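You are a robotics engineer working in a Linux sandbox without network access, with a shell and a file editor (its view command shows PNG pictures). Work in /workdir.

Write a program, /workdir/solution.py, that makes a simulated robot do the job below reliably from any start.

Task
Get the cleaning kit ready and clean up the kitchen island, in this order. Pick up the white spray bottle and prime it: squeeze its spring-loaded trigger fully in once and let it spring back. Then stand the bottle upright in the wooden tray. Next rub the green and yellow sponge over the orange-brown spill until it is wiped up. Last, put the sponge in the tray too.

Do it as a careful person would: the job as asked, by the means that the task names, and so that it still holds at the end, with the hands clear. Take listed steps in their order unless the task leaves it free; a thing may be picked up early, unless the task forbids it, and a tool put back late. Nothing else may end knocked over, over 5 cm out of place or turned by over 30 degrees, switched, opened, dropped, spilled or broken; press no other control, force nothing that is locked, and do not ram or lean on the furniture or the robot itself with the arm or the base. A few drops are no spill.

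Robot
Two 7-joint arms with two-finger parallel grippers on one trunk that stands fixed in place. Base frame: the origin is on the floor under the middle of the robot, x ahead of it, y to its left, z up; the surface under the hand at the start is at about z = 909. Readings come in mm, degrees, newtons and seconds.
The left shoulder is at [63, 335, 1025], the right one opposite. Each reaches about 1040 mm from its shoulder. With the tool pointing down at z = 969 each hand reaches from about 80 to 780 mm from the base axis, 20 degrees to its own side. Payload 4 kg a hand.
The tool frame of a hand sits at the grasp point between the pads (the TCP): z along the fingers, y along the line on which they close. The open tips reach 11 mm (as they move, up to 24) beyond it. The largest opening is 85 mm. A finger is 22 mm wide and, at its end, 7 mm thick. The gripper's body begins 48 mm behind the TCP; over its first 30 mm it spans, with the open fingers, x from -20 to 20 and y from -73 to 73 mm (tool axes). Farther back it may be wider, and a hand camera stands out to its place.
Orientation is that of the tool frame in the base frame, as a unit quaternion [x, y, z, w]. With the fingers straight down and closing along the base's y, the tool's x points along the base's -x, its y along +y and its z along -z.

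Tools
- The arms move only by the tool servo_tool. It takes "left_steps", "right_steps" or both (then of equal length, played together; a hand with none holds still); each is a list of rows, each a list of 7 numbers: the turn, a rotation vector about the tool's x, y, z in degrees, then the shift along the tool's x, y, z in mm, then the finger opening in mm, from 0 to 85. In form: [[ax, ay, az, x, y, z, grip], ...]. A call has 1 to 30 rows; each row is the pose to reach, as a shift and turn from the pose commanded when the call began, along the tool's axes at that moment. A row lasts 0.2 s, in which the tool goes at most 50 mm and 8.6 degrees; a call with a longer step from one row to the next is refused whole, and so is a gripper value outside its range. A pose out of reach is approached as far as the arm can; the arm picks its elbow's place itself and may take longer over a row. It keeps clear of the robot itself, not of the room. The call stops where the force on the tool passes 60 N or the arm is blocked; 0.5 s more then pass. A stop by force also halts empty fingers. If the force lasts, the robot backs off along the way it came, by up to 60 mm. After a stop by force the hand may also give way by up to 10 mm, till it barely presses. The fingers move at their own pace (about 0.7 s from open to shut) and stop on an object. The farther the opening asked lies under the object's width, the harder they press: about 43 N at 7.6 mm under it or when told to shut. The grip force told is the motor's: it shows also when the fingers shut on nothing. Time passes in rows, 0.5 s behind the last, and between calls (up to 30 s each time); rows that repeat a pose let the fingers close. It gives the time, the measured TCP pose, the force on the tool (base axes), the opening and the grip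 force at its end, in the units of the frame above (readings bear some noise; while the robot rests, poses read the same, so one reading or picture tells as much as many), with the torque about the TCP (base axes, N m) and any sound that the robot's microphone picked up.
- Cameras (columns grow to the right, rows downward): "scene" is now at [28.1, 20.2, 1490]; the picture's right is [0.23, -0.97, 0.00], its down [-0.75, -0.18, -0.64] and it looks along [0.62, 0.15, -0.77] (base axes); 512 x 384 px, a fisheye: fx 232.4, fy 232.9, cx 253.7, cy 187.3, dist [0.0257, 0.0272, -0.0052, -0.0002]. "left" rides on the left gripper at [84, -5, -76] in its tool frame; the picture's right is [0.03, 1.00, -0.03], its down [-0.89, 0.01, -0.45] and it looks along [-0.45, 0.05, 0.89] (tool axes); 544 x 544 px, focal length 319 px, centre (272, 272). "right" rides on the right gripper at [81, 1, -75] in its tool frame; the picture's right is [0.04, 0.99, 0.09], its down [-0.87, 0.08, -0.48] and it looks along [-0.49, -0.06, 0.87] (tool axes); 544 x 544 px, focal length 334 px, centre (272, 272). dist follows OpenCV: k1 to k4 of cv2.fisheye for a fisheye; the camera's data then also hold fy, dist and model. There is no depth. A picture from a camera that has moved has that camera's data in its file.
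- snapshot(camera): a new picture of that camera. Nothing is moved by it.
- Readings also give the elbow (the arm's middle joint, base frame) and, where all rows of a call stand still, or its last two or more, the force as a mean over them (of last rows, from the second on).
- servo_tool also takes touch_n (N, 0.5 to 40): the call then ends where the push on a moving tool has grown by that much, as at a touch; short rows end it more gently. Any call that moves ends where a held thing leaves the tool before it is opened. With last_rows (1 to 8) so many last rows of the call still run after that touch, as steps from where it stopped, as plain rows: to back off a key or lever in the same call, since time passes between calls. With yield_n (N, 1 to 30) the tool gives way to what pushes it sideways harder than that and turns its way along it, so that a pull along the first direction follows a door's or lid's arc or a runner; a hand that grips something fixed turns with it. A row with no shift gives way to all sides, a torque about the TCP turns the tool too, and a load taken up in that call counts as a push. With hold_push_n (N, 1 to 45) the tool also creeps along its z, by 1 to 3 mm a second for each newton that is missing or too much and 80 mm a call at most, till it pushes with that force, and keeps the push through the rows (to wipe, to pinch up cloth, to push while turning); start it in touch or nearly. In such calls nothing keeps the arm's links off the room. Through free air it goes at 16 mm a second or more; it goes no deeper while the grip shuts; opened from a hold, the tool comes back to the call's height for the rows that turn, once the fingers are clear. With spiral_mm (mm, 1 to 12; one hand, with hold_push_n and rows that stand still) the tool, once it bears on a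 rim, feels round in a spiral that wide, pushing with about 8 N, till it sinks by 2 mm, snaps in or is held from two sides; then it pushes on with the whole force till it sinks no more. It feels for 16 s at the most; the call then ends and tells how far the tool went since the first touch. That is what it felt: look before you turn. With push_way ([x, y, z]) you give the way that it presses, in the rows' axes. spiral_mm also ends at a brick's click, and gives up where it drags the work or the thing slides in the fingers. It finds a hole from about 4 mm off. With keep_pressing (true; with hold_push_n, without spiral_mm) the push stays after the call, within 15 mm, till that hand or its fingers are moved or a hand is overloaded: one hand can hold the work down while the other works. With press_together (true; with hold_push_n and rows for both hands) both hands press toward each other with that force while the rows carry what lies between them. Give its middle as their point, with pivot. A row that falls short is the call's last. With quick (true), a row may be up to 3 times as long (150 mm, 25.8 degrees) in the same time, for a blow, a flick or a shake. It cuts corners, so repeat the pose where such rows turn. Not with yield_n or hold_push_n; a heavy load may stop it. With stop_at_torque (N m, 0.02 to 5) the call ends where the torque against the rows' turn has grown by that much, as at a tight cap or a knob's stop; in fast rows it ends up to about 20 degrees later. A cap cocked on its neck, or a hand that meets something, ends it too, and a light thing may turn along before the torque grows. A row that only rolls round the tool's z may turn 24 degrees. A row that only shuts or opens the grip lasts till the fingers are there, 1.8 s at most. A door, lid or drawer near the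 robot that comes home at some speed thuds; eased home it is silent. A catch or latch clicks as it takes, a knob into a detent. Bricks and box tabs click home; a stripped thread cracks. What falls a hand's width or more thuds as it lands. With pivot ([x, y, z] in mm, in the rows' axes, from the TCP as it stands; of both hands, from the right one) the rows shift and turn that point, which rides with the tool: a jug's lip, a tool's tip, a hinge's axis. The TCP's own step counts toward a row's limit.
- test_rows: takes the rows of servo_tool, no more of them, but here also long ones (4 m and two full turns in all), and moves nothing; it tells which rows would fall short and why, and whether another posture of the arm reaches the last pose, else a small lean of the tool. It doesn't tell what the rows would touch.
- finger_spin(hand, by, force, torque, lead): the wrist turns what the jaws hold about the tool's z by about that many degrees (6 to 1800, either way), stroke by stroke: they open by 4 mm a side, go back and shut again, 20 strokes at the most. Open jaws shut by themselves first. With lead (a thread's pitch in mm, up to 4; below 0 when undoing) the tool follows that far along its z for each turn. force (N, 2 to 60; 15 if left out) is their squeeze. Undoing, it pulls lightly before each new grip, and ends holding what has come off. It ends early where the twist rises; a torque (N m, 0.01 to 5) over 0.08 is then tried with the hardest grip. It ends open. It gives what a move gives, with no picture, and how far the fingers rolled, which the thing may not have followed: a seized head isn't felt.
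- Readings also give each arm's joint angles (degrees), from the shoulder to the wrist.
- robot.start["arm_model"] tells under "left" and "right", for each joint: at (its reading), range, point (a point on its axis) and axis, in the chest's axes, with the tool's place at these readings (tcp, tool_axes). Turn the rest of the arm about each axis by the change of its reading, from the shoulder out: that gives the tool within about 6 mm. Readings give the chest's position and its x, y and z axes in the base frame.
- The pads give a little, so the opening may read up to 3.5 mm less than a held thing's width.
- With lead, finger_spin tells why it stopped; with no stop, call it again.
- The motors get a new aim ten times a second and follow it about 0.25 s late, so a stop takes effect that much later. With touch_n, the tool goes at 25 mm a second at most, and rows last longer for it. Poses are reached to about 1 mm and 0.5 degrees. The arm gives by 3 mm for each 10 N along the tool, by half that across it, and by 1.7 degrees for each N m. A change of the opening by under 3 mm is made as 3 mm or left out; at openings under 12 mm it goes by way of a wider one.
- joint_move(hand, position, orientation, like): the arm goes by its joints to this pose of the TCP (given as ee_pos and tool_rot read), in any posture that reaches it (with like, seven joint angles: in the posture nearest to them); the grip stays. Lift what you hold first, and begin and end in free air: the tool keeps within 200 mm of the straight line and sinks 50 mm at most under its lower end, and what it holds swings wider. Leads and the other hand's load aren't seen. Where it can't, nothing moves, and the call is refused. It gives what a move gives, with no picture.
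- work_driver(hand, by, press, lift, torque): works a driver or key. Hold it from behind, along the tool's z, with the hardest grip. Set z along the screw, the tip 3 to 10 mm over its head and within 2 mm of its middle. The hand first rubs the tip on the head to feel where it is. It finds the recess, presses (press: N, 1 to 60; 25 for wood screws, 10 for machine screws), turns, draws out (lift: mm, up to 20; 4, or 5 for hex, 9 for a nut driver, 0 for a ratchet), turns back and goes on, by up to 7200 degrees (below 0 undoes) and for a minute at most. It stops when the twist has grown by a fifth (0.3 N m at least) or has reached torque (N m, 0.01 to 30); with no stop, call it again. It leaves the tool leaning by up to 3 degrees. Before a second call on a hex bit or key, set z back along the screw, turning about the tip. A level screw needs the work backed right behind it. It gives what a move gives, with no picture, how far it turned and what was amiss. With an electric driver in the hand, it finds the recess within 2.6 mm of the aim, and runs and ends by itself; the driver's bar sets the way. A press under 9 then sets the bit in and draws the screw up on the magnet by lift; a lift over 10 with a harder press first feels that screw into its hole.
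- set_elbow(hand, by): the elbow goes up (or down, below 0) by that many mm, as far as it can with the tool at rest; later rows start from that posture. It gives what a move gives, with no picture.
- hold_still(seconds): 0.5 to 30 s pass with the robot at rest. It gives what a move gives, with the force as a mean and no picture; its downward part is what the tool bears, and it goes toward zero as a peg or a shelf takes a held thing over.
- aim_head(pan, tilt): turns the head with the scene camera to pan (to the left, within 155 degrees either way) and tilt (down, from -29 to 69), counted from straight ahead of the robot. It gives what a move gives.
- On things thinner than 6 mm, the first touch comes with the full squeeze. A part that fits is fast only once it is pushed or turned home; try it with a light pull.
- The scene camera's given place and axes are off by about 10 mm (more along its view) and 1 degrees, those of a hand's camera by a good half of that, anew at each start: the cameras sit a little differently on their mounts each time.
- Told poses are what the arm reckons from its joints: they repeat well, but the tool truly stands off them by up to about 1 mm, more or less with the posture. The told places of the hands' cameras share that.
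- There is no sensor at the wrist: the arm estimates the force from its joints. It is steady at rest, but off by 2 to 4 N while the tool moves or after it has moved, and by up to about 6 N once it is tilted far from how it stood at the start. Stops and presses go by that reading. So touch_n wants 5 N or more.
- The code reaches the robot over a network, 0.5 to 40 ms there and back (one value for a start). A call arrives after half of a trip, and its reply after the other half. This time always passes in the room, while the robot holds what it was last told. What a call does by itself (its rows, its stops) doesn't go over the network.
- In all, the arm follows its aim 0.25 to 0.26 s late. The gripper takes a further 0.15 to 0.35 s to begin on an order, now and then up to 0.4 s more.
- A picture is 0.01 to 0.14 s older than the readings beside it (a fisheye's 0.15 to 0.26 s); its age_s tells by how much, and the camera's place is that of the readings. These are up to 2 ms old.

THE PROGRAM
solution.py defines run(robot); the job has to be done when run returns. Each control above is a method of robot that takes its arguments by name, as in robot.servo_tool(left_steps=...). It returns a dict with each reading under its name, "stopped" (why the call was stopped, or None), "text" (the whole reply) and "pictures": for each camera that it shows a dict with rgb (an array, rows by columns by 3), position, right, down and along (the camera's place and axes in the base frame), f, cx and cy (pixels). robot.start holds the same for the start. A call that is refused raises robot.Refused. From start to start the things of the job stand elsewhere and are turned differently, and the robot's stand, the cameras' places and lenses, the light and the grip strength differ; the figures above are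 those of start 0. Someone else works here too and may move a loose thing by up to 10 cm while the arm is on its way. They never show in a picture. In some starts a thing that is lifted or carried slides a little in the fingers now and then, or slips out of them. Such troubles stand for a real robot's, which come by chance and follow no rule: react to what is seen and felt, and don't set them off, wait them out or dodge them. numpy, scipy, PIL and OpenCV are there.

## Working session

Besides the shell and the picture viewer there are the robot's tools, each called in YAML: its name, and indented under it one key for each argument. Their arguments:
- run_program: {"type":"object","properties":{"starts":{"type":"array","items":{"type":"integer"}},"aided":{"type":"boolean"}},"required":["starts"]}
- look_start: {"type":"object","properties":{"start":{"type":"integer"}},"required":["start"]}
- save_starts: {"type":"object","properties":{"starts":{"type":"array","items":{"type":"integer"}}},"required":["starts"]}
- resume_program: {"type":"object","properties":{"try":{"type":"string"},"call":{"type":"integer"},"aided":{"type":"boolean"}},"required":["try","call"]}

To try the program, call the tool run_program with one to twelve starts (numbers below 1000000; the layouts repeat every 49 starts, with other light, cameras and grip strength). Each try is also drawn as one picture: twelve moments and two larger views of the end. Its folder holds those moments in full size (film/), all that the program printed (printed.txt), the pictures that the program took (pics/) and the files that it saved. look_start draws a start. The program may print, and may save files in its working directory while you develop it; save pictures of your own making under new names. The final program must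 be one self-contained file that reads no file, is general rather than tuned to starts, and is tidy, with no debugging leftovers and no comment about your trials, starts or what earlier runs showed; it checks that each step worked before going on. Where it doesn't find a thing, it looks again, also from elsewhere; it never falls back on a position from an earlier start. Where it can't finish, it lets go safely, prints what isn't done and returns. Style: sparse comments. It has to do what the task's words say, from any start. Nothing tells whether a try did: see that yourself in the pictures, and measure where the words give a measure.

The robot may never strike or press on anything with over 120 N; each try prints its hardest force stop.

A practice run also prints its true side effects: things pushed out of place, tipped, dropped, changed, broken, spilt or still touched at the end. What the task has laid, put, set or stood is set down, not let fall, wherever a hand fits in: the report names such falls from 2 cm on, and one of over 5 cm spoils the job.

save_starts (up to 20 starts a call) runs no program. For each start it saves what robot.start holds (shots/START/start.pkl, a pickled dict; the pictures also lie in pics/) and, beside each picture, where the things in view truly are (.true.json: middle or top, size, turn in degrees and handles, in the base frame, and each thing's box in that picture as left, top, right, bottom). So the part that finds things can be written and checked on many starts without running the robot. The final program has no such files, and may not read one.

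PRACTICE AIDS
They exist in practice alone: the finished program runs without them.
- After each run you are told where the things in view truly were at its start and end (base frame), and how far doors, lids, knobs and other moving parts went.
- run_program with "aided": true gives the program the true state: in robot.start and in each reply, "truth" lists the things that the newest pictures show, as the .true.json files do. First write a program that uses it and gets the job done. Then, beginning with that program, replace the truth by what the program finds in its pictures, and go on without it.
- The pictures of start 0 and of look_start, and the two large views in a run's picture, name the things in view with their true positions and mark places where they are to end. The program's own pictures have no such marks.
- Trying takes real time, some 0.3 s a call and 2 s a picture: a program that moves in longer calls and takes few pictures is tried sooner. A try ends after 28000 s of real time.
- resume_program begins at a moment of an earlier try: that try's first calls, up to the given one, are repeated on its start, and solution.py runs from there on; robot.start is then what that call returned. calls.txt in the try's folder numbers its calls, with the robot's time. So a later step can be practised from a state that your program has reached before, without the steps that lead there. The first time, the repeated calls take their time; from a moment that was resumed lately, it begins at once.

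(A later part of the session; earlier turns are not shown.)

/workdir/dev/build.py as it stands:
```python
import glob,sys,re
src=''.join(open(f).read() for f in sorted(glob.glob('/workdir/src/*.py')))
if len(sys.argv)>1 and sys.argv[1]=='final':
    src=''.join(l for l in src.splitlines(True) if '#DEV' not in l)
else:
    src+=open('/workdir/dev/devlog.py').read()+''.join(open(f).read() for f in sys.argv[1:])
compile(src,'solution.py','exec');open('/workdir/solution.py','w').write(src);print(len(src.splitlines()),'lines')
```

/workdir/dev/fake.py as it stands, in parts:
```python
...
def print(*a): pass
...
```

```bash
cd /workdir; s=235; awk '{printf "%s:%s:%s ", $1,$2,substr($4,1,5)}' runs/029_start$s/calls.txt | cut -c400-1500; echo; python3 - <<'E'
import cv2,numpy as np,glob,os
F=[f for f in sorted(glob.glob('runs/029_start235/pics/*.png')) if 36<int(os.path.basename(f)[:3])<135][:24]
a=[]
for f in F:
    im=cv2.resize(cv2.imread(f),(230,230)); cv2.putText(im,os.path.basename(f)[:-4],(3,14),0,.5,(0,0,255),2); a.append(im)
a+=[a[0]*0]*(-len(a)%6)
cv2.imwrite('dev/m.png',np.vstack([np.hstack(a[i:i+6]) for i in range(0,len(a),6)]))
E
```

```text
.2:joint 31:61.7:servo 32:61.7:snaps 33:63.3:servo 34:63.3:snaps 35:64.8:servo 36:64.8:snaps 37:65.7:servo 38:67.7:servo 39:69.7:servo 40:73.3:servo 41:73.3:snaps 42:75.4:aim_h 43:75.4:snaps 44:81.3:servo 45:84.0:servo 46:86.5:servo 47:88.0:servo 48:89.7:joint 49:89.7:snaps 50:94.3:joint 51:97.8:joint 52:101.2:joint 53:104.5:joint 54:104.5:snaps 55:106.5:servo 56:106.5:snaps 57:108.2:servo 58:110.0:servo 59:112.9:servo 60:113.8:servo 61:117.2:servo 62:119.6:servo 63:122.3:servo 64:123.8:joint 65:123.8:snaps 66:126.3:joint 67:126.3:snaps 68:128.3:servo 69:128.3:snaps 70:130.0:servo 71:132.2:servo 72:134.5:servo 73:136.4:servo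 74:139.9:joint 75:143.0:joint 76:146.0:joint 77:146.0:snaps 78:148.5:servo 79:148.5:snaps 80:150.8:servo 81:150.8:snaps 82:152.8:servo 83:154.1:servo 84:156.6:servo 85:156.6:snaps 86:158.9:servo 87:158.9:snaps 88:161.3:servo 89:164.4:joint 90:167.4:joint 91:170.6:joint 92:172.2:servo 93:178.7:servo 94:180.4:servo 95:181.4:aim_h 96:181.4:snaps 97:186.3:servo 98:188.1:servo 99:191.5:servo 100:193.4:joint 101:193.4:snaps 102:198.7:joint 103:204.1:joint 104:208.4:join
```

View /workdir/dev/m.png

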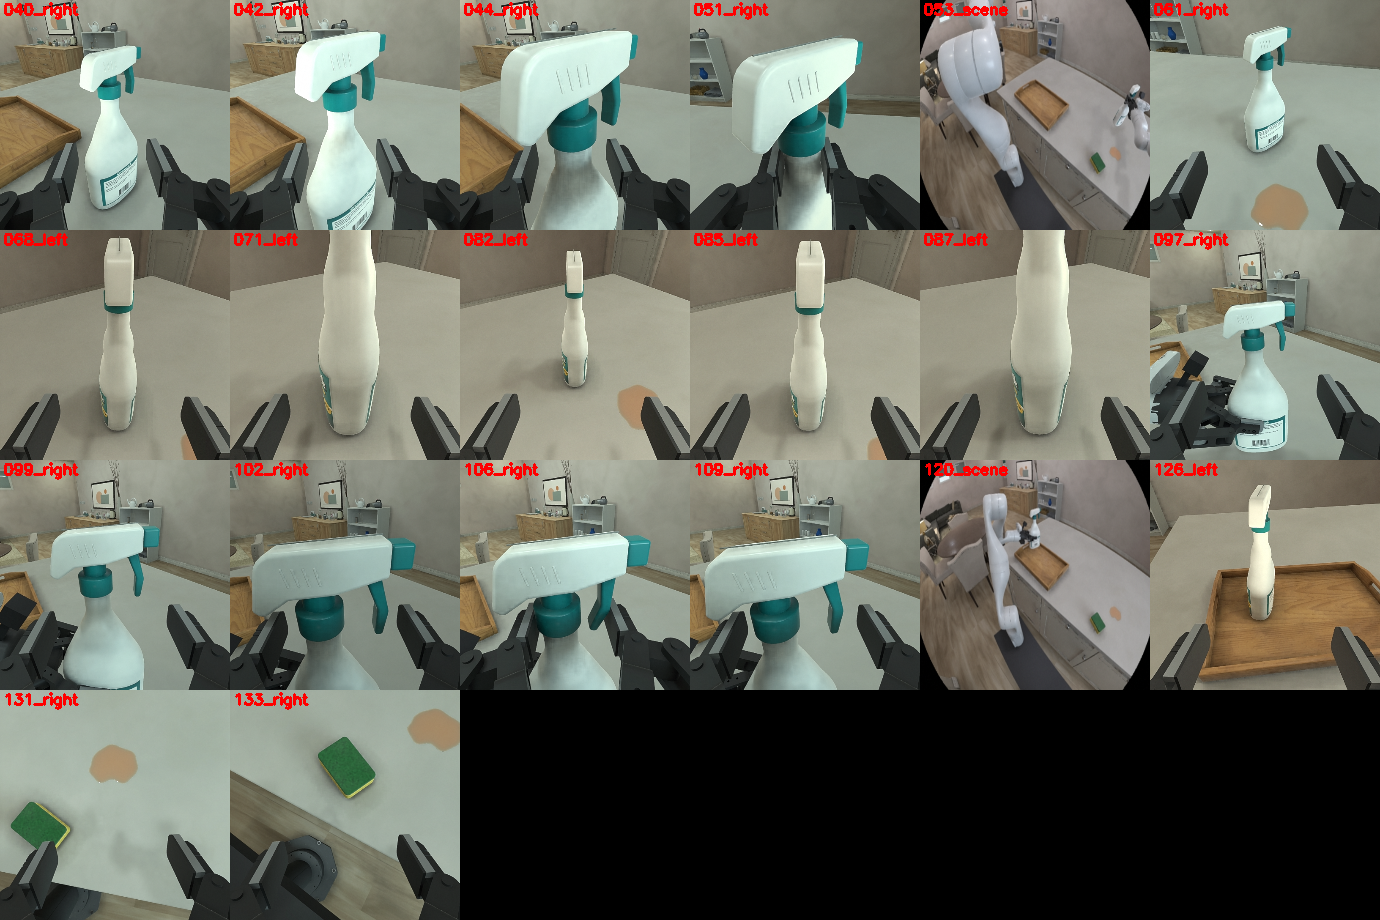

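```bash
cd /workdir; python3 dev/build.py final; awk 'length>120' solution.py; grep -n -i "dev_\|truth\|pickle\|open(" solution.py; python3 - <<'E'
import ast,re
s=open('solution.py').read(); t=ast.parse(s)
names={n.name for n in ast.walk(t) if isinstance(n,(ast.FunctionDef,ast.ClassDef))}|{n.id for n in ast.walk(t) if isinstance(n,ast.Name) and isinstance(n.ctx,ast.Store)}
print('unused:',[n for n in names if len(re.findall(r'\b'+n+r'\b',s))<2])
E
cp solution.py dev/final_v4.py; diff dev/final_v3.py solution.py
```

```text
2021 lines
unused: []
1023c1023
<             T = pose(rot_z(float(yaw)) @ [-8, 0, 189], hand_axes(float(yaw), pitch))
---
>             T = backed(pose(188 * UP, hand_axes(float(yaw), pitch)), 8)
1025c1025
<                                 (20, 40), 2 * pitch + 40 * (abs(yaw - 180) > 85)))
---
>                                 (20, 40), 2 * abs(pitch) + 40 * (abs(yaw - 180) > 85)))
1228,1229c1228,1229
<     plans = []
<     for side, grasp, q, begin in ways_to_take(world, "bottle", neck_grasps()):
---
>     plans, leaning = [], neck_grasps((-8.0, -20.0, 26.0)) if tilt(world.bottle) > 45 else []
>     for side, grasp, q, begin in ways_to_take(world, "bottle", neck_grasps() + leaning):
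1647a1648
>     UNDER_TRIGGER = 185.0
1698a1700,1707
>     def duck_trigger(self, side):
>         """Slides the loosened fingers down the neck: higher up they would hook the trigger as they open."""
>         world, tool = self.world, self.tool(side)
>         above = min(tool[2, 3] - world.ground(tool[:3, 3]) - self.UNDER_TRIGGER, 40)
>         if above > 1:
>             self.jaws(side, min(world.openings[side] + 8, 85))
>             self.play(side, between(tool, shifted(tool, -above * UP), 3), touch_n=12)
> 
1702,1703d1710
<         if self.grip[side] < self.gape[side]:
<             self.jaws(side, self.gape[side])
1706c1713,1717
<         tool, q, load = self.tool(side), world.joints[side], self.load(side)
---
>             if world.held == "bottle" and self.grips(side):
>                 self.duck_trigger(side)
>         if self.grip[side] < self.gape[side]:
>             self.jaws(side, self.gape[side])
>         tool, q = self.tool(side), world.joints[side]
1711,1717c1722
<             way = next(free, [backed(tool, 70)])
<             self.glide(side, *way, step=15)
<             if world.held == "bottle" and self.grip[side] < 60 and self.load(side) > load + 5.5:
<                 print("The bottle hangs on a finger; putting it back.")
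<                 self.glide(side, *way[-2::-1], tool, step=10)
<                 self.jaws(side, 39)
<                 self.glide(side, *way, step=10)
---
>             self.glide(side, *next(free, [backed(tool, 70)]), step=15)
1788,1789d1792
<         if world.grasp[2, 3] > 196:  # up at the collar, wide fingers would wedge between the trigger and the spur
<             self.gape[world.holder] = 44.0
```

run_program:
  starts: [247,248,250,254,255,256,259,266,269,274,281,288]

```text
start 247: the program ran to its end; ended at 230 s after 106 calls; force stops 0; side effects: none; picture: runs/038_start247/film.png
truly, at the start (base frame, mm): spray bottle middle [648.0, -101.0, 1036.0], turned -28.0 degrees; spray bottle trigger middle [615.0, -83.0, 1126.0], turned to -0.0 degrees (shut 0.0, open 20.0); sponge middle [430.0, -49.0, 917.0]
truly, at the end (base frame, mm): spray bottle middle [904.0, 531.0, 1045.0], turned 13.0 degrees; spray bottle trigger middle [868.0, 522.0, 1135.0], turned to -0.0 degrees (shut 0.0, open 20.0); serving tray top [837.0, 491.0, 910.0], turned 0.0 degrees; sponge middle [749.0, 473.0, 926.0]
truly, parts that move: spray bottle trigger turns from 0 (shut) to 20 (open) degrees: -0 at the start, -0 to 20 on the way, -0 at the end; middle island unit drawer slides from 0 (shut) to 475 (open) mm: 0 at the start, 0 to 0 on the way, 0 at the end; near island unit drawer slides from 0 (shut) to 475 (open) mm: 0 at the start, 0 to 0 on the way, 0 at the end; far island unit drawer slides from 0 (shut) to 475 (open) mm: 0 at the start, 0 to 0 on the way, 0 at the end
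All done.

start 248: the program ran to its end; ended at 272 s after 126 calls; force stops 0; side effects: none; picture: runs/038_start248/film.png
truly, at the start (base frame, mm): spray bottle middle [813.0, -17.0, 1039.0], turned -89.0 degrees; spray bottle trigger middle [813.0, 19.0, 1129.0], turned to -0.0 degrees (shut 0.0, open 20.0); serving tray top [500.0, 264.0, 913.0], turned -124.0 degrees; sponge middle [716.0, -152.0, 920.0]; wooden tray middle [500.0, 264.0, 929.0], turned -124.0 degrees
truly, at the end (base frame, mm): spray bottle middle [569.0, 332.0, 1048.0], turned 121.0 degrees; spray bottle trigger middle [588.0, 301.0, 1138.0], turned to -0.0 degrees (shut 0.0, open 20.0); serving tray top [500.0, 264.0, 913.0], turned -124.0 degrees; sponge middle [410.0, 198.0, 929.0]
truly, parts that move: spray bottle trigger turns from 0 (shut) to 20 (open) degrees: -0 at the start, -0 to 20 on the way, -0 at the end; far island unit drawer slides from 0 (shut) to 475 (open) mm: 0 at the start, 0 to 0 on the way, 0 at the end
All done.

start 250: the program ran to its end; ended at 223 s after 102 calls; force stops 0; side effects: none; picture: runs/038_start250/film.png
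truly, at the start (base frame, mm): spray bottle middle [454.0, -867.0, 1041.0], turned 85.0 degrees; serving tray top [923.0, -544.0, 916.0], turned -122.0 degrees; sponge middle [459.0, -492.0, 923.0]
truly, at the end (base frame, mm): spray bottle middle [947.0, -451.0, 1051.0], turned 178.0 degrees; spray bottle trigger middle [983.0, -452.0, 1141.0], turned to -0.0 degrees (shut 0.0, open 20.0); serving tray top [923.0, -544.0, 916.0], turned -122.0 degrees; sponge middle [862.0, -609.0, 932.0]
truly, parts that move: spray bottle trigger turns from 0 (shut) to 20 (open) degrees: -0 at the start, -0 to 20 on the way, -0 at the end; middle island unit drawer slides from 0 (shut) to 475 (open) mm: 0 at the start, 0 to 0 on the way, 0 at the end; far island unit drawer slides from 0 (shut) to 475 (open) mm: 0 at the start, 0 to 0 on the way, 0 at the end; near island unit drawer slides from 0 (shut) to 475 (open) mm: 0 at the start, 0 to 0 on the way, 0 at the end
All done.

start 254: the program ran to its end; ended at 251 s after 114 calls; force stops 0; side effects: none; picture: runs/038_start254/film.png
truly, at the start (base frame, mm): spray bottle middle [878.0, -90.0, 1047.0], turned 129.0 degrees; spray bottle trigger middle [901.0, -118.0, 1137.0], turned to -0.0 degrees (shut 0.0, open 20.0); serving tray top [646.0, 325.0, 920.0], turned 118.0 degrees; sponge middle [352.0, 27.0, 928.0]; wooden tray middle [646.0, 325.0, 936.0], turned 118.0 degrees
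truly, at the end (base frame, mm): spray bottle middle [639.0, 421.0, 1055.0], turned 135.0 degrees; serving tray top [646.0, 325.0, 920.0], turned 118.0 degrees; sponge middle [672.0, 236.0, 937.0]
truly, parts that move: spray bottle trigger turns from 0 (shut) to 20 (open) degrees: -0 at the start, -0 to 20 on the way, -0 at the end; far island unit drawer slides from 0 (shut) to 475 (open) mm: 0 at the start, 0 to 0 on the way, 0 at the end
All done.

start 255: the program ran to its end; ended at 268 s after 128 calls; force stops 0; side effects: none; picture: runs/038_start255/film.png
truly, at the start (base frame, mm): spray bottle middle [946.0, -262.0, 1043.0], turned 166.0 degrees; serving tray top [853.0, 432.0, 916.0], turned -59.0 degrees; sponge middle [657.0, -98.0, 924.0]
truly, at the end (base frame, mm): spray bottle middle [806.0, 550.0, 1051.0], turned -179.0 degrees; spray bottle trigger middle [843.0, 551.0, 1141.0], turned to -0.0 degrees (shut 0.0, open 20.0); serving tray top [853.0, 432.0, 916.0], turned -59.0 degrees; sponge middle [927.0, 347.0, 932.0]
truly, parts that move: far island unit drawer slides from 0 (shut) to 475 (open) mm: 0 at the start, 0 to 0 on the way, 0 at the end; spray bottle trigger turns from 0 (shut) to 20 (open) degrees: -0 at the start, -0 to 20 on the way, -0 at the end; middle island unit drawer slides from 0 (shut) to 475 (open) mm: 0 at the start, 0 to 0 on the way, 0 at the end; near island unit drawer slides from 0 (shut) to 475 (open) mm: 0 at the start, 0 to 0 on the way, 0 at the end
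All done.

start 256: the program ran to its end; ended at 284 s after 130 calls; force stops 0; side effects: none; picture: runs/038_start256/film.png
truly, at the start (base frame, mm): spray bottle middle [845.0, 41.0, 1042.0], turned -102.0 degrees; serving tray top [591.0, 544.0, 915.0], turned -145.0 degrees; sponge middle [724.0, 110.0, 923.0]
truly, at the end (base frame, mm): spray bottle middle [696.0, 597.0, 1050.0], turned 153.0 degrees; spray bottle trigger middle [729.0, 581.0, 1140.0], turned to -0.0 degrees (shut 0.0, open 20.0); serving tray top [591.0, 544.0, 915.0], turned -145.0 degrees; sponge middle [558.0, 502.0, 931.0]
truly, parts that move: spray bottle trigger turns from 0 (shut) to 20 (open) degrees: -0 at the start, -0 to 20 on the way, -0 at the end; far island unit drawer slides from 0 (shut) to 475 (open) mm: 0 at the start, 0 to 0 on the way, 0 at the end; middle island unit drawer slides from 0 (shut) to 475 (open) mm: 0 at the start, 0 to 0 on the way, 0 at the end; near island unit drawer slides from 0 (shut) to 475 (open) mm: 0 at the start, 0 to 0 on the way, 0 at the end
All done.

start 259: the program ran to its end; ended at 286 s after 135 calls; force stops 0; side effects: none; picture: runs/038_start259/film.png
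truly, at the start (base frame, mm): spray bottle middle [994.0, 17.0, 1045.0], turned 101.0 degrees; sponge middle [489.0, -96.0, 927.0]
truly, at the end (base frame, mm): spray bottle middle [838.0, 638.0, 1055.0], turned -164.0 degrees; serving tray top [827.0, 542.0, 920.0], turned 86.0 degrees; sponge middle [822.0, 473.0, 936.0]
truly, parts that move: middle island unit drawer slides from 0 (shut) to 475 (open) mm: 0 at the start, 0 to 0 on the way, 0 at the end; spray bottle trigger turns from 0 (shut) to 20 (open) degrees: -0 at the start, -0 to 20 on the way, -0 at the end; near island unit drawer slides from 0 (shut) to 475 (open) mm: 0 at the start, 0 to 0 on the way, 0 at the end; far island unit drawer slides from 0 (shut) to 475 (open) mm: 0 at the start, 0 to 0 on the way, 0 at the end
All done.

start 266: the program ran to its end; ended at 235 s after 106 calls; force stops 0; side effects: none; picture: runs/038_start266/film.png
truly, at the start (base frame, mm): spray bottle middle [973.0, -6.0, 1042.0], turned 137.0 degrees; serving tray top [689.0, 612.0, 916.0], turned 61.0 degrees; sponge middle [837.0, 135.0, 923.0]
truly, at the end (base frame, mm): spray bottle middle [747.0, 692.0, 1050.0], turned -163.0 degrees; spray bottle trigger middle [782.0, 703.0, 1141.0], turned to -0.0 degrees (shut 0.0, open 20.0); serving tray top [689.0, 612.0, 916.0], turned 61.0 degrees; sponge middle [684.0, 538.0, 932.0]
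truly, parts that move: spray bottle trigger turns from 0 (shut) to 20 (open) degrees: -0 at the start, -0 to 20 on the way, -0 at the end; middle island unit drawer slides from 0 (shut) to 475 (open) mm: 0 at the start, 0 to 0 on the way, 0 at the end; near island unit drawer slides from 0 (shut) to 475 (open) mm: 0 at the start, 0 to 0 on the way, 0 at the end; far island unit drawer slides from 0 (shut) to 475 (open) mm: 0 at the start, 0 to 0 on the way, 0 at the end
All done.

start 269: the program ran to its end; ended at 266 s after 126 calls; force stops 0; side effects: none; picture: runs/038_start269/film.png
truly, at the start (base frame, mm): spray bottle middle [854.0, 183.0, 1041.0], turned 101.0 degrees; serving tray top [603.0, 339.0, 915.0], turned -82.0 degrees; sponge middle [599.0, -102.0, 922.0]; wooden tray middle [603.0, 339.0, 931.0], turned -82.0 degrees
truly, at the end (base frame, mm): spray bottle middle [573.0, 446.0, 1050.0], turned 137.0 degrees; serving tray top [603.0, 339.0, 915.0], turned -82.0 degrees; sponge middle [597.0, 229.0, 931.0]
truly, parts that move: far island unit drawer slides from 0 (shut) to 475 (open) mm: 0 at the start, 0 to 0 on the way, 0 at the end; middle island unit drawer slides from 0 (shut) to 475 (open) mm: 0 at the start, 0 to 0 on the way, 0 at the end; spray bottle trigger turns from 0 (shut) to 20 (open) degrees: -0 at the start, -0 to 20 on the way, -0 at the end; near island unit drawer slides from 0 (shut) to 475 (open) mm: 0 at the start, 0 to 0 on the way, 0 at the end
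All done.

start 274: the program ran to its end; ended at 298 s after 144 calls; force stops 0; side effects: none; picture: runs/038_start274/film.png
truly, at the start (base frame, mm): spray bottle middle [806.0, -326.0, 1040.0], turned 98.0 degrees; spray bottle trigger middle [811.0, -362.0, 1130.0], turned to -0.0 degrees (shut 0.0, open 20.0); serving tray top [805.0, 396.0, 913.0], turned 50.0 degrees; sponge middle [658.0, -218.0, 921.0]
truly, at the end (base frame, mm): spray bottle middle [879.0, 462.0, 1048.0], turned -179.0 degrees; serving tray top [805.0, 396.0, 913.0], turned 50.0 degrees; sponge middle [734.0, 342.0, 930.0]
truly, parts that move: spray bottle trigger turns from 0 (shut) to 20 (open) degrees: -0 at the start, -0 to 20 on the way, -0 at the end; far island unit drawer slides from 0 (shut) to 475 (open) mm: 0 at the start, 0 to 0 on the way, 0 at the end
All done.

start 281: the program ran to its end; ended at 289 s after 132 calls; force stops 0; side effects: none; picture: runs/038_start281/film.png
truly, at the start (base frame, mm): spray bottle middle [916.0, 167.0, 1045.0], turned -79.0 degrees; serving tray top [614.0, 563.0, 919.0], turned -180.0 degrees; sponge middle [404.0, -16.0, 926.0]
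truly, at the end (base frame, mm): spray bottle middle [709.0, 603.0, 1054.0], turned -177.0 degrees; spray bottle trigger middle [745.0, 605.0, 1144.0], turned to -0.0 degrees (shut 0.0, open 20.0); serving tray top [614.0, 563.0, 919.0], turned -180.0 degrees; sponge middle [529.0, 599.0, 935.0]
truly, parts that move: middle island unit drawer slides from 0 (shut) to 475 (open) mm: 0 at the start, 0 to 0 on the way, 0 at the end; spray bottle trigger turns from 0 (shut) to 20 (open) degrees: -0 at the start, -0 to 20 on the way, -0 at the end; near island unit drawer slides from 0 (shut) to 475 (open) mm: 0 at the start, 0 to 0 on the way, 0 at the end; far island unit drawer slides from 0 (shut) to 475 (open) mm: 0 at the start, 0 to 0 on the way, 0 at the end
All done.

start 288: the program ran to its end; ended at 291 s after 137 calls; force stops 0; side effects: none; picture: runs/038_start288/film.png
truly, at the start (base frame, mm): spray bottle middle [895.0, -25.0, 1051.0], turned -89.0 degrees; sponge middle [590.0, -19.0, 932.0]
truly, at the end (base frame, mm): spray bottle middle [771.0, 557.0, 1060.0], turned -163.0 degrees; spray bottle trigger middle [806.0, 568.0, 1150.0], turned to -0.0 degrees (shut 0.0, open 20.0); serving tray top [679.0, 505.0, 925.0], turned 8.0 degrees; sponge middle [616.0, 477.0, 941.0]
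truly, parts that move: middle island unit drawer slides from 0 (shut) to 475 (open) mm: 0 at the start, 0 to 0 on the way, 0 at the end; spray bottle trigger turns from 0 (shut) to 20 (open) degrees: -0 at the start, -0 to 20 on the way, -0 at the end; near island unit drawer slides from 0 (shut) to 475 (open) mm: 0 at the start, 0 to 0 on the way, 0 at the end; far island unit drawer slides from 0 (shut) to 475 (open) mm: 0 at the start, 0 to 0 on the way, 0 at the end
All done.
```

```bash
cd /workdir && cmp solution.py dev/final_v4.py && wc -l solution.py && python3 dev/spillsheet.py 038 && ls dev/spill_038.png
```

```text
2021 solution.py
runs/038_start247 091_right.json 116_left.json 15
runs/038_start248 117_right.json 137_right.json 8
runs/038_start250 090_right.json 110_right.json 25
runs/038_start254 097_right.json 123_left.json 21
runs/038_start255 115_right.json 139_left.json 15
runs/038_start256 119_right.json 143_left.json 2
runs/038_start259 124_right.json 148_left.json 33
runs/038_start266 092_right.json 117_left.json 10
runs/038_start269 116_right.json 136_right.json 24
runs/038_start274 114_left.json 137_right.json 6
runs/038_start281 121_right.json 147_left.json 16
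runs/038_start288 128_right.json 152_left.json 26
dev/spill_038.png
```

View /workdir/dev/spill_038.png

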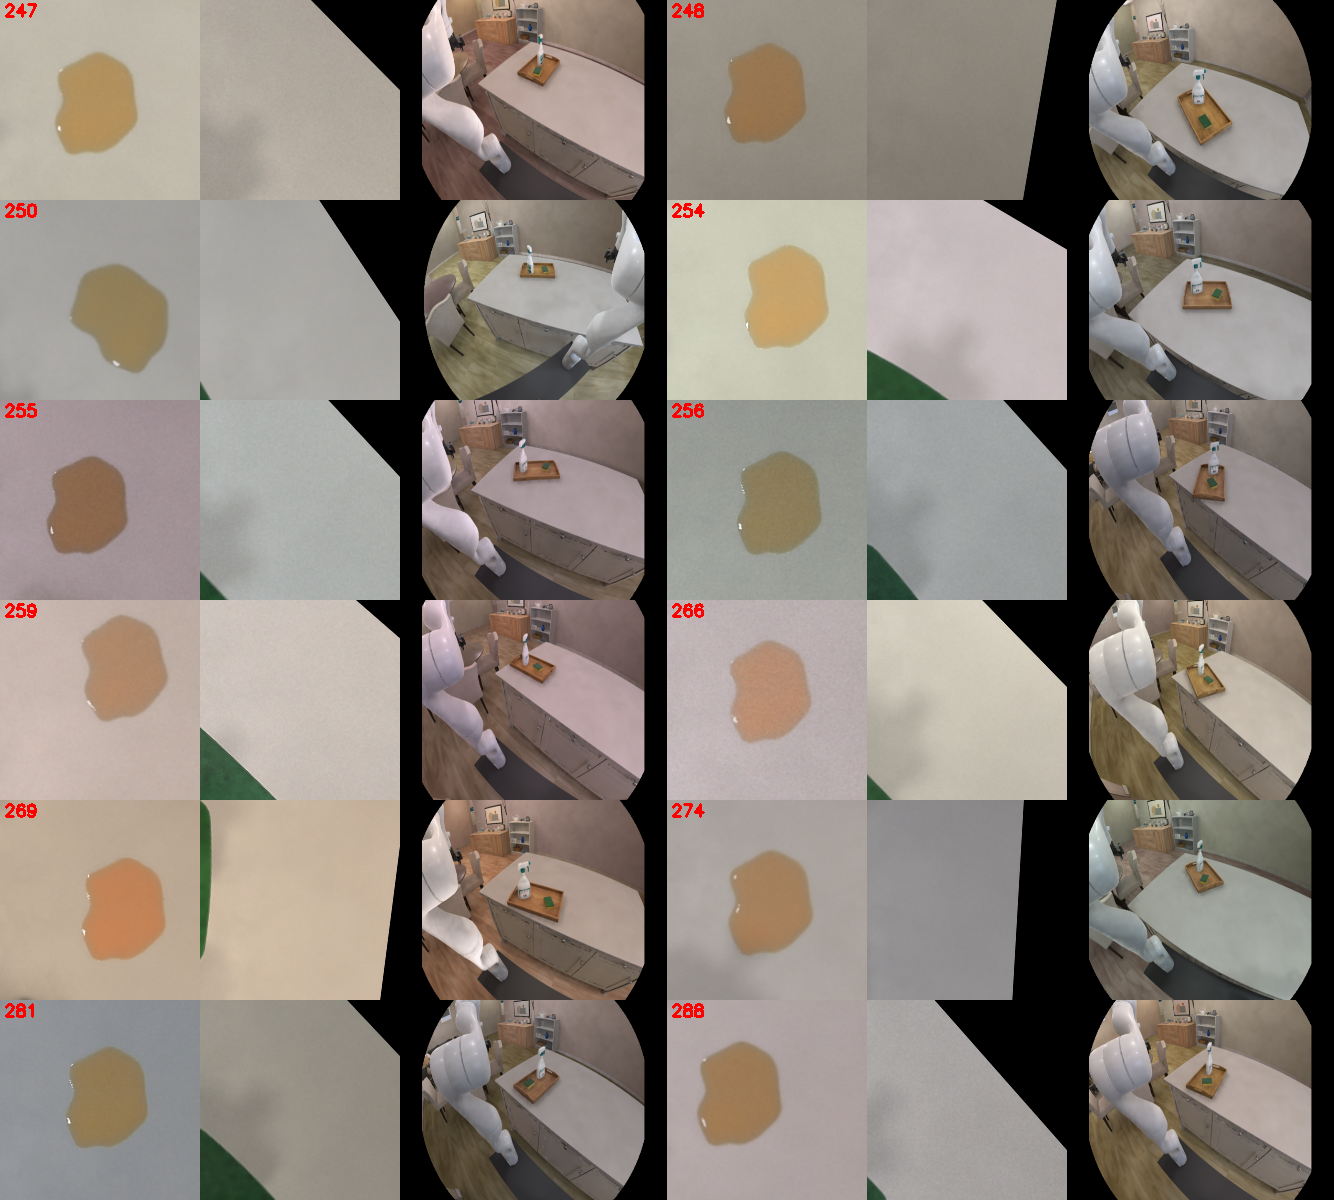

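run_program:
  starts: [401,413,426,438,452,465,477,503,519,534,562,587]

```text
start 401: the program ran to its end; ended at 241 s after 113 calls; force stops 0; side effects: none; picture: runs/039_start401/film.png
truly, at the start (base frame, mm): spray bottle middle [878.0, -90.0, 1047.0], turned 129.0 degrees; serving tray top [646.0, 325.0, 920.0], turned 118.0 degrees; sponge middle [352.0, 27.0, 928.0]; wooden tray middle [646.0, 325.0, 936.0], turned 118.0 degrees
truly, at the end (base frame, mm): spray bottle middle [636.0, 422.0, 1055.0], turned 139.0 degrees; serving tray top [646.0, 325.0, 920.0], turned 118.0 degrees; sponge middle [670.0, 234.0, 937.0]
truly, parts that move: spray bottle trigger turns from 0 (shut) to 20 (open) degrees: -0 at the start, -0 to 20 on the way, -0 at the end; far island unit drawer slides from 0 (shut) to 475 (open) mm: 0 at the start, 0 to 0 on the way, 0 at the end
All done.

start 413: the program ran to its end; ended at 222 s after 103 calls; force stops 0; side effects: none; picture: runs/039_start413/film.png
truly, at the start (base frame, mm): spray bottle middle [973.0, -6.0, 1042.0], turned 137.0 degrees; serving tray top [689.0, 612.0, 916.0], turned 61.0 degrees; sponge middle [837.0, 135.0, 923.0]
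truly, at the end (base frame, mm): spray bottle middle [750.0, 690.0, 1050.0], turned -162.0 degrees; spray bottle trigger middle [785.0, 701.0, 1141.0], turned to -0.0 degrees (shut 0.0, open 20.0); serving tray top [689.0, 612.0, 916.0], turned 61.0 degrees; sponge middle [658.0, 553.0, 932.0]
truly, parts that move: spray bottle trigger turns from 0 (shut) to 20 (open) degrees: -0 at the start, -0 to 20 on the way, -0 at the end; far island unit drawer slides from 0 (shut) to 475 (open) mm: 0 at the start, 0 to 0 on the way, 0 at the end; middle island unit drawer slides from 0 (shut) to 475 (open) mm: 0 at the start, 0 to 0 on the way, 0 at the end; near island unit drawer slides from 0 (shut) to 475 (open) mm: 0 at the start, 0 to 0 on the way, 0 at the end
All done.

start 426: the program ran to its end; ended at 207 s after 102 calls; force stops 0; side effects: none; picture: runs/039_start426/film.png
truly, at the start (base frame, mm): spray bottle middle [802.0, -93.0, 1046.0], turned 5.0 degrees; spray bottle trigger middle [766.0, -96.0, 1136.0], turned to -0.0 degrees (shut 0.0, open 20.0); serving tray top [666.0, 221.0, 921.0], turned -143.0 degrees; sponge middle [431.0, -153.0, 927.0]; wooden tray middle [666.0, 221.0, 938.0], turned -143.0 degrees
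truly, at the end (base frame, mm): spray bottle middle [737.0, 224.0, 1056.0], turned 30.0 degrees; spray bottle trigger middle [705.0, 206.0, 1146.0], turned to -0.0 degrees (shut 0.0, open 20.0); serving tray top [666.0, 221.0, 921.0], turned -143.0 degrees; sponge middle [541.0, 191.0, 937.0]
truly, parts that move: spray bottle trigger turns from 0 (shut) to 20 (open) degrees: -0 at the start, -0 to 20 on the way, -0 at the end; middle island unit drawer slides from 0 (shut) to 475 (open) mm: 0 at the start, 0 to 0 on the way, 0 at the end; near island unit drawer slides from 0 (shut) to 475 (open) mm: 0 at the start, 0 to 0 on the way, 0 at the end; far island unit drawer slides from 0 (shut) to 475 (open) mm: 0 at the start, 0 to 0 on the way, 0 at the end
All done.

start 438: the program ran to its end; ended at 226 s after 106 calls; force stops 0; side effects: none; picture: runs/039_start438/film.png
truly, at the start (base frame, mm): spray bottle middle [822.0, -258.0, 1055.0], turned -50.0 degrees; spray bottle trigger middle [799.0, -230.0, 1145.0], turned to -0.0 degrees (shut 0.0, open 20.0); serving tray top [612.0, 397.0, 929.0], turned 88.0 degrees; sponge middle [417.0, -44.0, 936.0]; wooden tray middle [612.0, 397.0, 944.0], turned 88.0 degrees
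truly, at the end (base frame, mm): spray bottle middle [600.0, 375.0, 1064.0], turned 47.0 degrees; spray bottle trigger middle [575.0, 348.0, 1154.0], turned to -0.0 degrees (shut 0.0, open 20.0); serving tray top [612.0, 397.0, 929.0], turned 88.0 degrees; sponge middle [586.0, 526.0, 945.0]
truly, parts that move: spray bottle trigger turns from 0 (shut) to 20 (open) degrees: -0 at the start, -0 to 20 on the way, -0 at the end; middle island unit drawer slides from 0 (shut) to 475 (open) mm: 0 at the start, 0 to 0 on the way, 0 at the end; near island unit drawer slides from 0 (shut) to 475 (open) mm: 0 at the start, 0 to 0 on the way, 0 at the end; far island unit drawer slides from 0 (shut) to 475 (open) mm: 0 at the start, 0 to 0 on the way, 0 at the end
All done.

start 452: the program ran to its end; ended at 277 s after 129 calls; force stops 0; side effects: none; picture: runs/039_start452/film.png
truly, at the start (base frame, mm): spray bottle middle [845.0, 41.0, 1042.0], turned -102.0 degrees; serving tray top [591.0, 544.0, 915.0], turned -145.0 degrees; sponge middle [724.0, 110.0, 923.0]; wooden tray middle [591.0, 544.0, 930.0], turned -145.0 degrees
truly, at the end (base frame, mm): spray bottle middle [693.0, 598.0, 1050.0], turned 153.0 degrees; spray bottle trigger middle [726.0, 581.0, 1140.0], turned to -0.0 degrees (shut 0.0, open 20.0); serving tray top [591.0, 544.0, 915.0], turned -145.0 degrees; sponge middle [557.0, 501.0, 931.0]
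truly, parts that move: spray bottle trigger turns from 0 (shut) to 20 (open) degrees: -0 at the start, -0 to 20 on the way, -0 at the end; far island unit drawer slides from 0 (shut) to 475 (open) mm: 0 at the start, 0 to 0 on the way, 0 at the end; middle island unit drawer slides from 0 (shut) to 475 (open) mm: 0 at the start, 0 to 0 on the way, 0 at the end; near island unit drawer slides from 0 (shut) to 475 (open) mm: 0 at the start, 0 to 0 on the way, 0 at the end
All done.

start 465: the program ran to its end; ended at 266 s after 126 calls; force stops 0; side effects: none; picture: runs/039_start465/film.png
truly, at the start (base frame, mm): spray bottle middle [854.0, 183.0, 1041.0], turned 101.0 degrees; serving tray top [603.0, 339.0, 915.0], turned -82.0 degrees; sponge middle [599.0, -102.0, 922.0]; wooden tray middle [603.0, 339.0, 931.0], turned -82.0 degrees
truly, at the end (base frame, mm): spray bottle middle [573.0, 444.0, 1050.0], turned 136.0 degrees; serving tray top [603.0, 339.0, 915.0], turned -82.0 degrees; sponge middle [598.0, 248.0, 931.0]
truly, parts that move: far island unit drawer slides from 0 (shut) to 475 (open) mm: 0 at the start, 0 to 0 on the way, 0 at the end; middle island unit drawer slides from 0 (shut) to 475 (open) mm: 0 at the start, 0 to 0 on the way, 0 at the end; spray bottle trigger turns from 0 (shut) to 20 (open) degrees: -0 at the start, -0 to 20 on the way, -0 at the end; near island unit drawer slides from 0 (shut) to 475 (open) mm: 0 at the start, 0 to 0 on the way, 0 at the end
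All done.

start 477: the program ran to its end; ended at 283 s after 131 calls; force stops 0; side effects: none; picture: runs/039_start477/film.png
truly, at the start (base frame, mm): spray bottle middle [916.0, 167.0, 1045.0], turned -79.0 degrees; serving tray top [614.0, 563.0, 919.0], turned -180.0 degrees; sponge middle [404.0, -16.0, 926.0]
truly, at the end (base frame, mm): spray bottle middle [711.0, 604.0, 1054.0], turned -177.0 degrees; spray bottle trigger middle [748.0, 606.0, 1144.0], turned to -0.0 degrees (shut 0.0, open 20.0); serving tray top [614.0, 563.0, 919.0], turned -180.0 degrees; sponge middle [530.0, 583.0, 935.0]
truly, parts that move: far island unit drawer slides from 0 (shut) to 475 (open) mm: 0 at the start, 0 to 0 on the way, 0 at the end; middle island unit drawer slides from 0 (shut) to 475 (open) mm: 0 at the start, 0 to 0 on the way, 0 at the end; spray bottle trigger turns from 0 (shut) to 20 (open) degrees: -0 at the start, -0 to 20 on the way, -0 at the end; near island unit drawer slides from 0 (shut) to 475 (open) mm: 0 at the start, 0 to 0 on the way, 0 at the end
All done.

start 503: the program ran to its end; ended at 242 s after 115 calls; force stops 0; side effects: none; picture: runs/039_start503/film.png
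truly, at the start (base frame, mm): spray bottle middle [951.0, 50.0, 1043.0], turned -9.0 degrees; sponge middle [561.0, 46.0, 925.0]
truly, at the end (base frame, mm): spray bottle middle [745.0, 646.0, 1053.0], turned 13.0 degrees; spray bottle trigger middle [709.0, 638.0, 1143.0], turned to -0.0 degrees (shut 0.0, open 20.0); serving tray top [819.0, 564.0, 918.0], turned 123.0 degrees; sponge middle [883.0, 498.0, 934.0]
truly, parts that move: spray bottle trigger turns from 0 (shut) to 20 (open) degrees: -0 at the start, -0 to 20 on the way, -0 at the end; middle island unit drawer slides from 0 (shut) to 475 (open) mm: 0 at the start, 0 to 0 on the way, 0 at the end; near island unit drawer slides from 0 (shut) to 475 (open) mm: 0 at the start, 0 to 0 on the way, 0 at the end; far island unit drawer slides from 0 (shut) to 475 (open) mm: 0 at the start, 0 to 0 on the way, 0 at the end
All done.

start 519: the program ran to its end; ended at 299 s after 142 calls; force stops 0; side effects: none; picture: runs/039_start519/film.png
truly, at the start (base frame, mm): spray bottle middle [806.0, -326.0, 1040.0], turned 98.0 degrees; sponge middle [658.0, -218.0, 921.0]
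truly, at the end (base frame, mm): spray bottle middle [878.0, 458.0, 1048.0], turned 179.0 degrees; spray bottle trigger middle [914.0, 458.0, 1139.0], turned to -0.0 degrees (shut 0.0, open 20.0); serving tray top [805.0, 396.0, 913.0], turned 50.0 degrees; sponge middle [731.0, 342.0, 930.0]
truly, parts that move: spray bottle trigger turns from 0 (shut) to 20 (open) degrees: -0 at the start, -0 to 20 on the way, -0 at the end; far island unit drawer slides from 0 (shut) to 475 (open) mm: 0 at the start, 0 to 0 on the way, 0 at the end
All done.

start 534: the program ran to its end; ended at 232 s after 106 calls; force stops 0; side effects: none; picture: runs/039_start534/film.png
truly, at the start (base frame, mm): spray bottle middle [836.0, -61.0, 1040.0], turned -42.0 degrees; spray bottle trigger middle [809.0, -36.0, 1130.0], turned to -0.0 degrees (shut 0.0, open 20.0); sponge middle [581.0, -62.0, 921.0]
truly, at the end (base frame, mm): spray bottle middle [817.0, 496.0, 1049.0], turned -32.0 degrees; spray bottle trigger middle [786.0, 516.0, 1139.0], turned to -0.0 degrees (shut 0.0, open 20.0); serving tray top [769.0, 436.0, 914.0], turned -119.0 degrees; sponge middle [755.0, 341.0, 930.0]
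truly, parts that move: spray bottle trigger turns from 0 (shut) to 20 (open) degrees: -0 at the start, -0 to 20 on the way, -0 at the end; middle island unit drawer slides from 0 (shut) to 475 (open) mm: 0 at the start, 0 to 0 on the way, 0 at the end; near island unit drawer slides from 0 (shut) to 475 (open) mm: 0 at the start, 0 to 0 on the way, 0 at the end; far island unit drawer slides from 0 (shut) to 475 (open) mm: 0 at the start, 0 to 0 on the way, 0 at the end
All done.

start 562: the program ran to its end; ended at 237 s after 118 calls; force stops 0; side effects: none; picture: runs/039_start562/film.png
truly, at the start (base frame, mm): spray bottle middle [681.0, 11.0, 1054.0], turned 162.0 degrees; sponge middle [497.0, 27.0, 935.0]
truly, at the end (base frame, mm): spray bottle middle [813.0, 562.0, 1062.0], turned -162.0 degrees; serving tray top [733.0, 487.0, 927.0], turned -158.0 degrees; sponge middle [690.0, 431.0, 943.0]
truly, parts that move: middle island unit drawer slides from 0 (shut) to 475 (open) mm: 0 at the start, 0 to 0 on the way, 0 at the end; spray bottle trigger turns from 0 (shut) to 20 (open) degrees: -0 at the start, -0 to 20 on the way, -0 at the end; near island unit drawer slides from 0 (shut) to 475 (open) mm: 0 at the start, 0 to 0 on the way, 0 at the end; far island unit drawer slides from 0 (shut) to 475 (open) mm: 0 at the start, 0 to 0 on the way, 0 at the end
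All done.

start 587: the program ran to its end; ended at 262 s after 134 calls; force stops 0; side effects: none; picture: runs/039_start587/film.png
truly, at the start (base frame, mm): spray bottle middle [730.0, -88.0, 1044.0], turned -24.0 degrees; spray bottle trigger middle [697.0, -73.0, 1134.0], turned to -0.0 degrees (shut 0.0, open 20.0); serving tray top [651.0, 521.0, 918.0], turned 110.0 degrees; sponge middle [605.0, -147.0, 925.0]
truly, at the end (base frame, mm): spray bottle middle [602.0, 604.0, 1053.0], turned -31.0 degrees; serving tray top [651.0, 521.0, 918.0], turned 110.0 degrees; sponge middle [699.0, 443.0, 935.0]
truly, parts that move: spray bottle trigger turns from 0 (shut) to 20 (open) degrees: -0 at the start, -0 to 20 on the way, -0 at the end; middle island unit drawer slides from 0 (shut) to 475 (open) mm: 0 at the start, 0 to 0 on the way, 0 at the end; near island unit drawer slides from 0 (shut) to 475 (open) mm: 0 at the start, 0 to 0 on the way, 0 at the end; far island unit drawer slides from 0 (shut) to 475 (open) mm: 0 at the start, 0 to 0 on the way, 0 at the end
All done.
```

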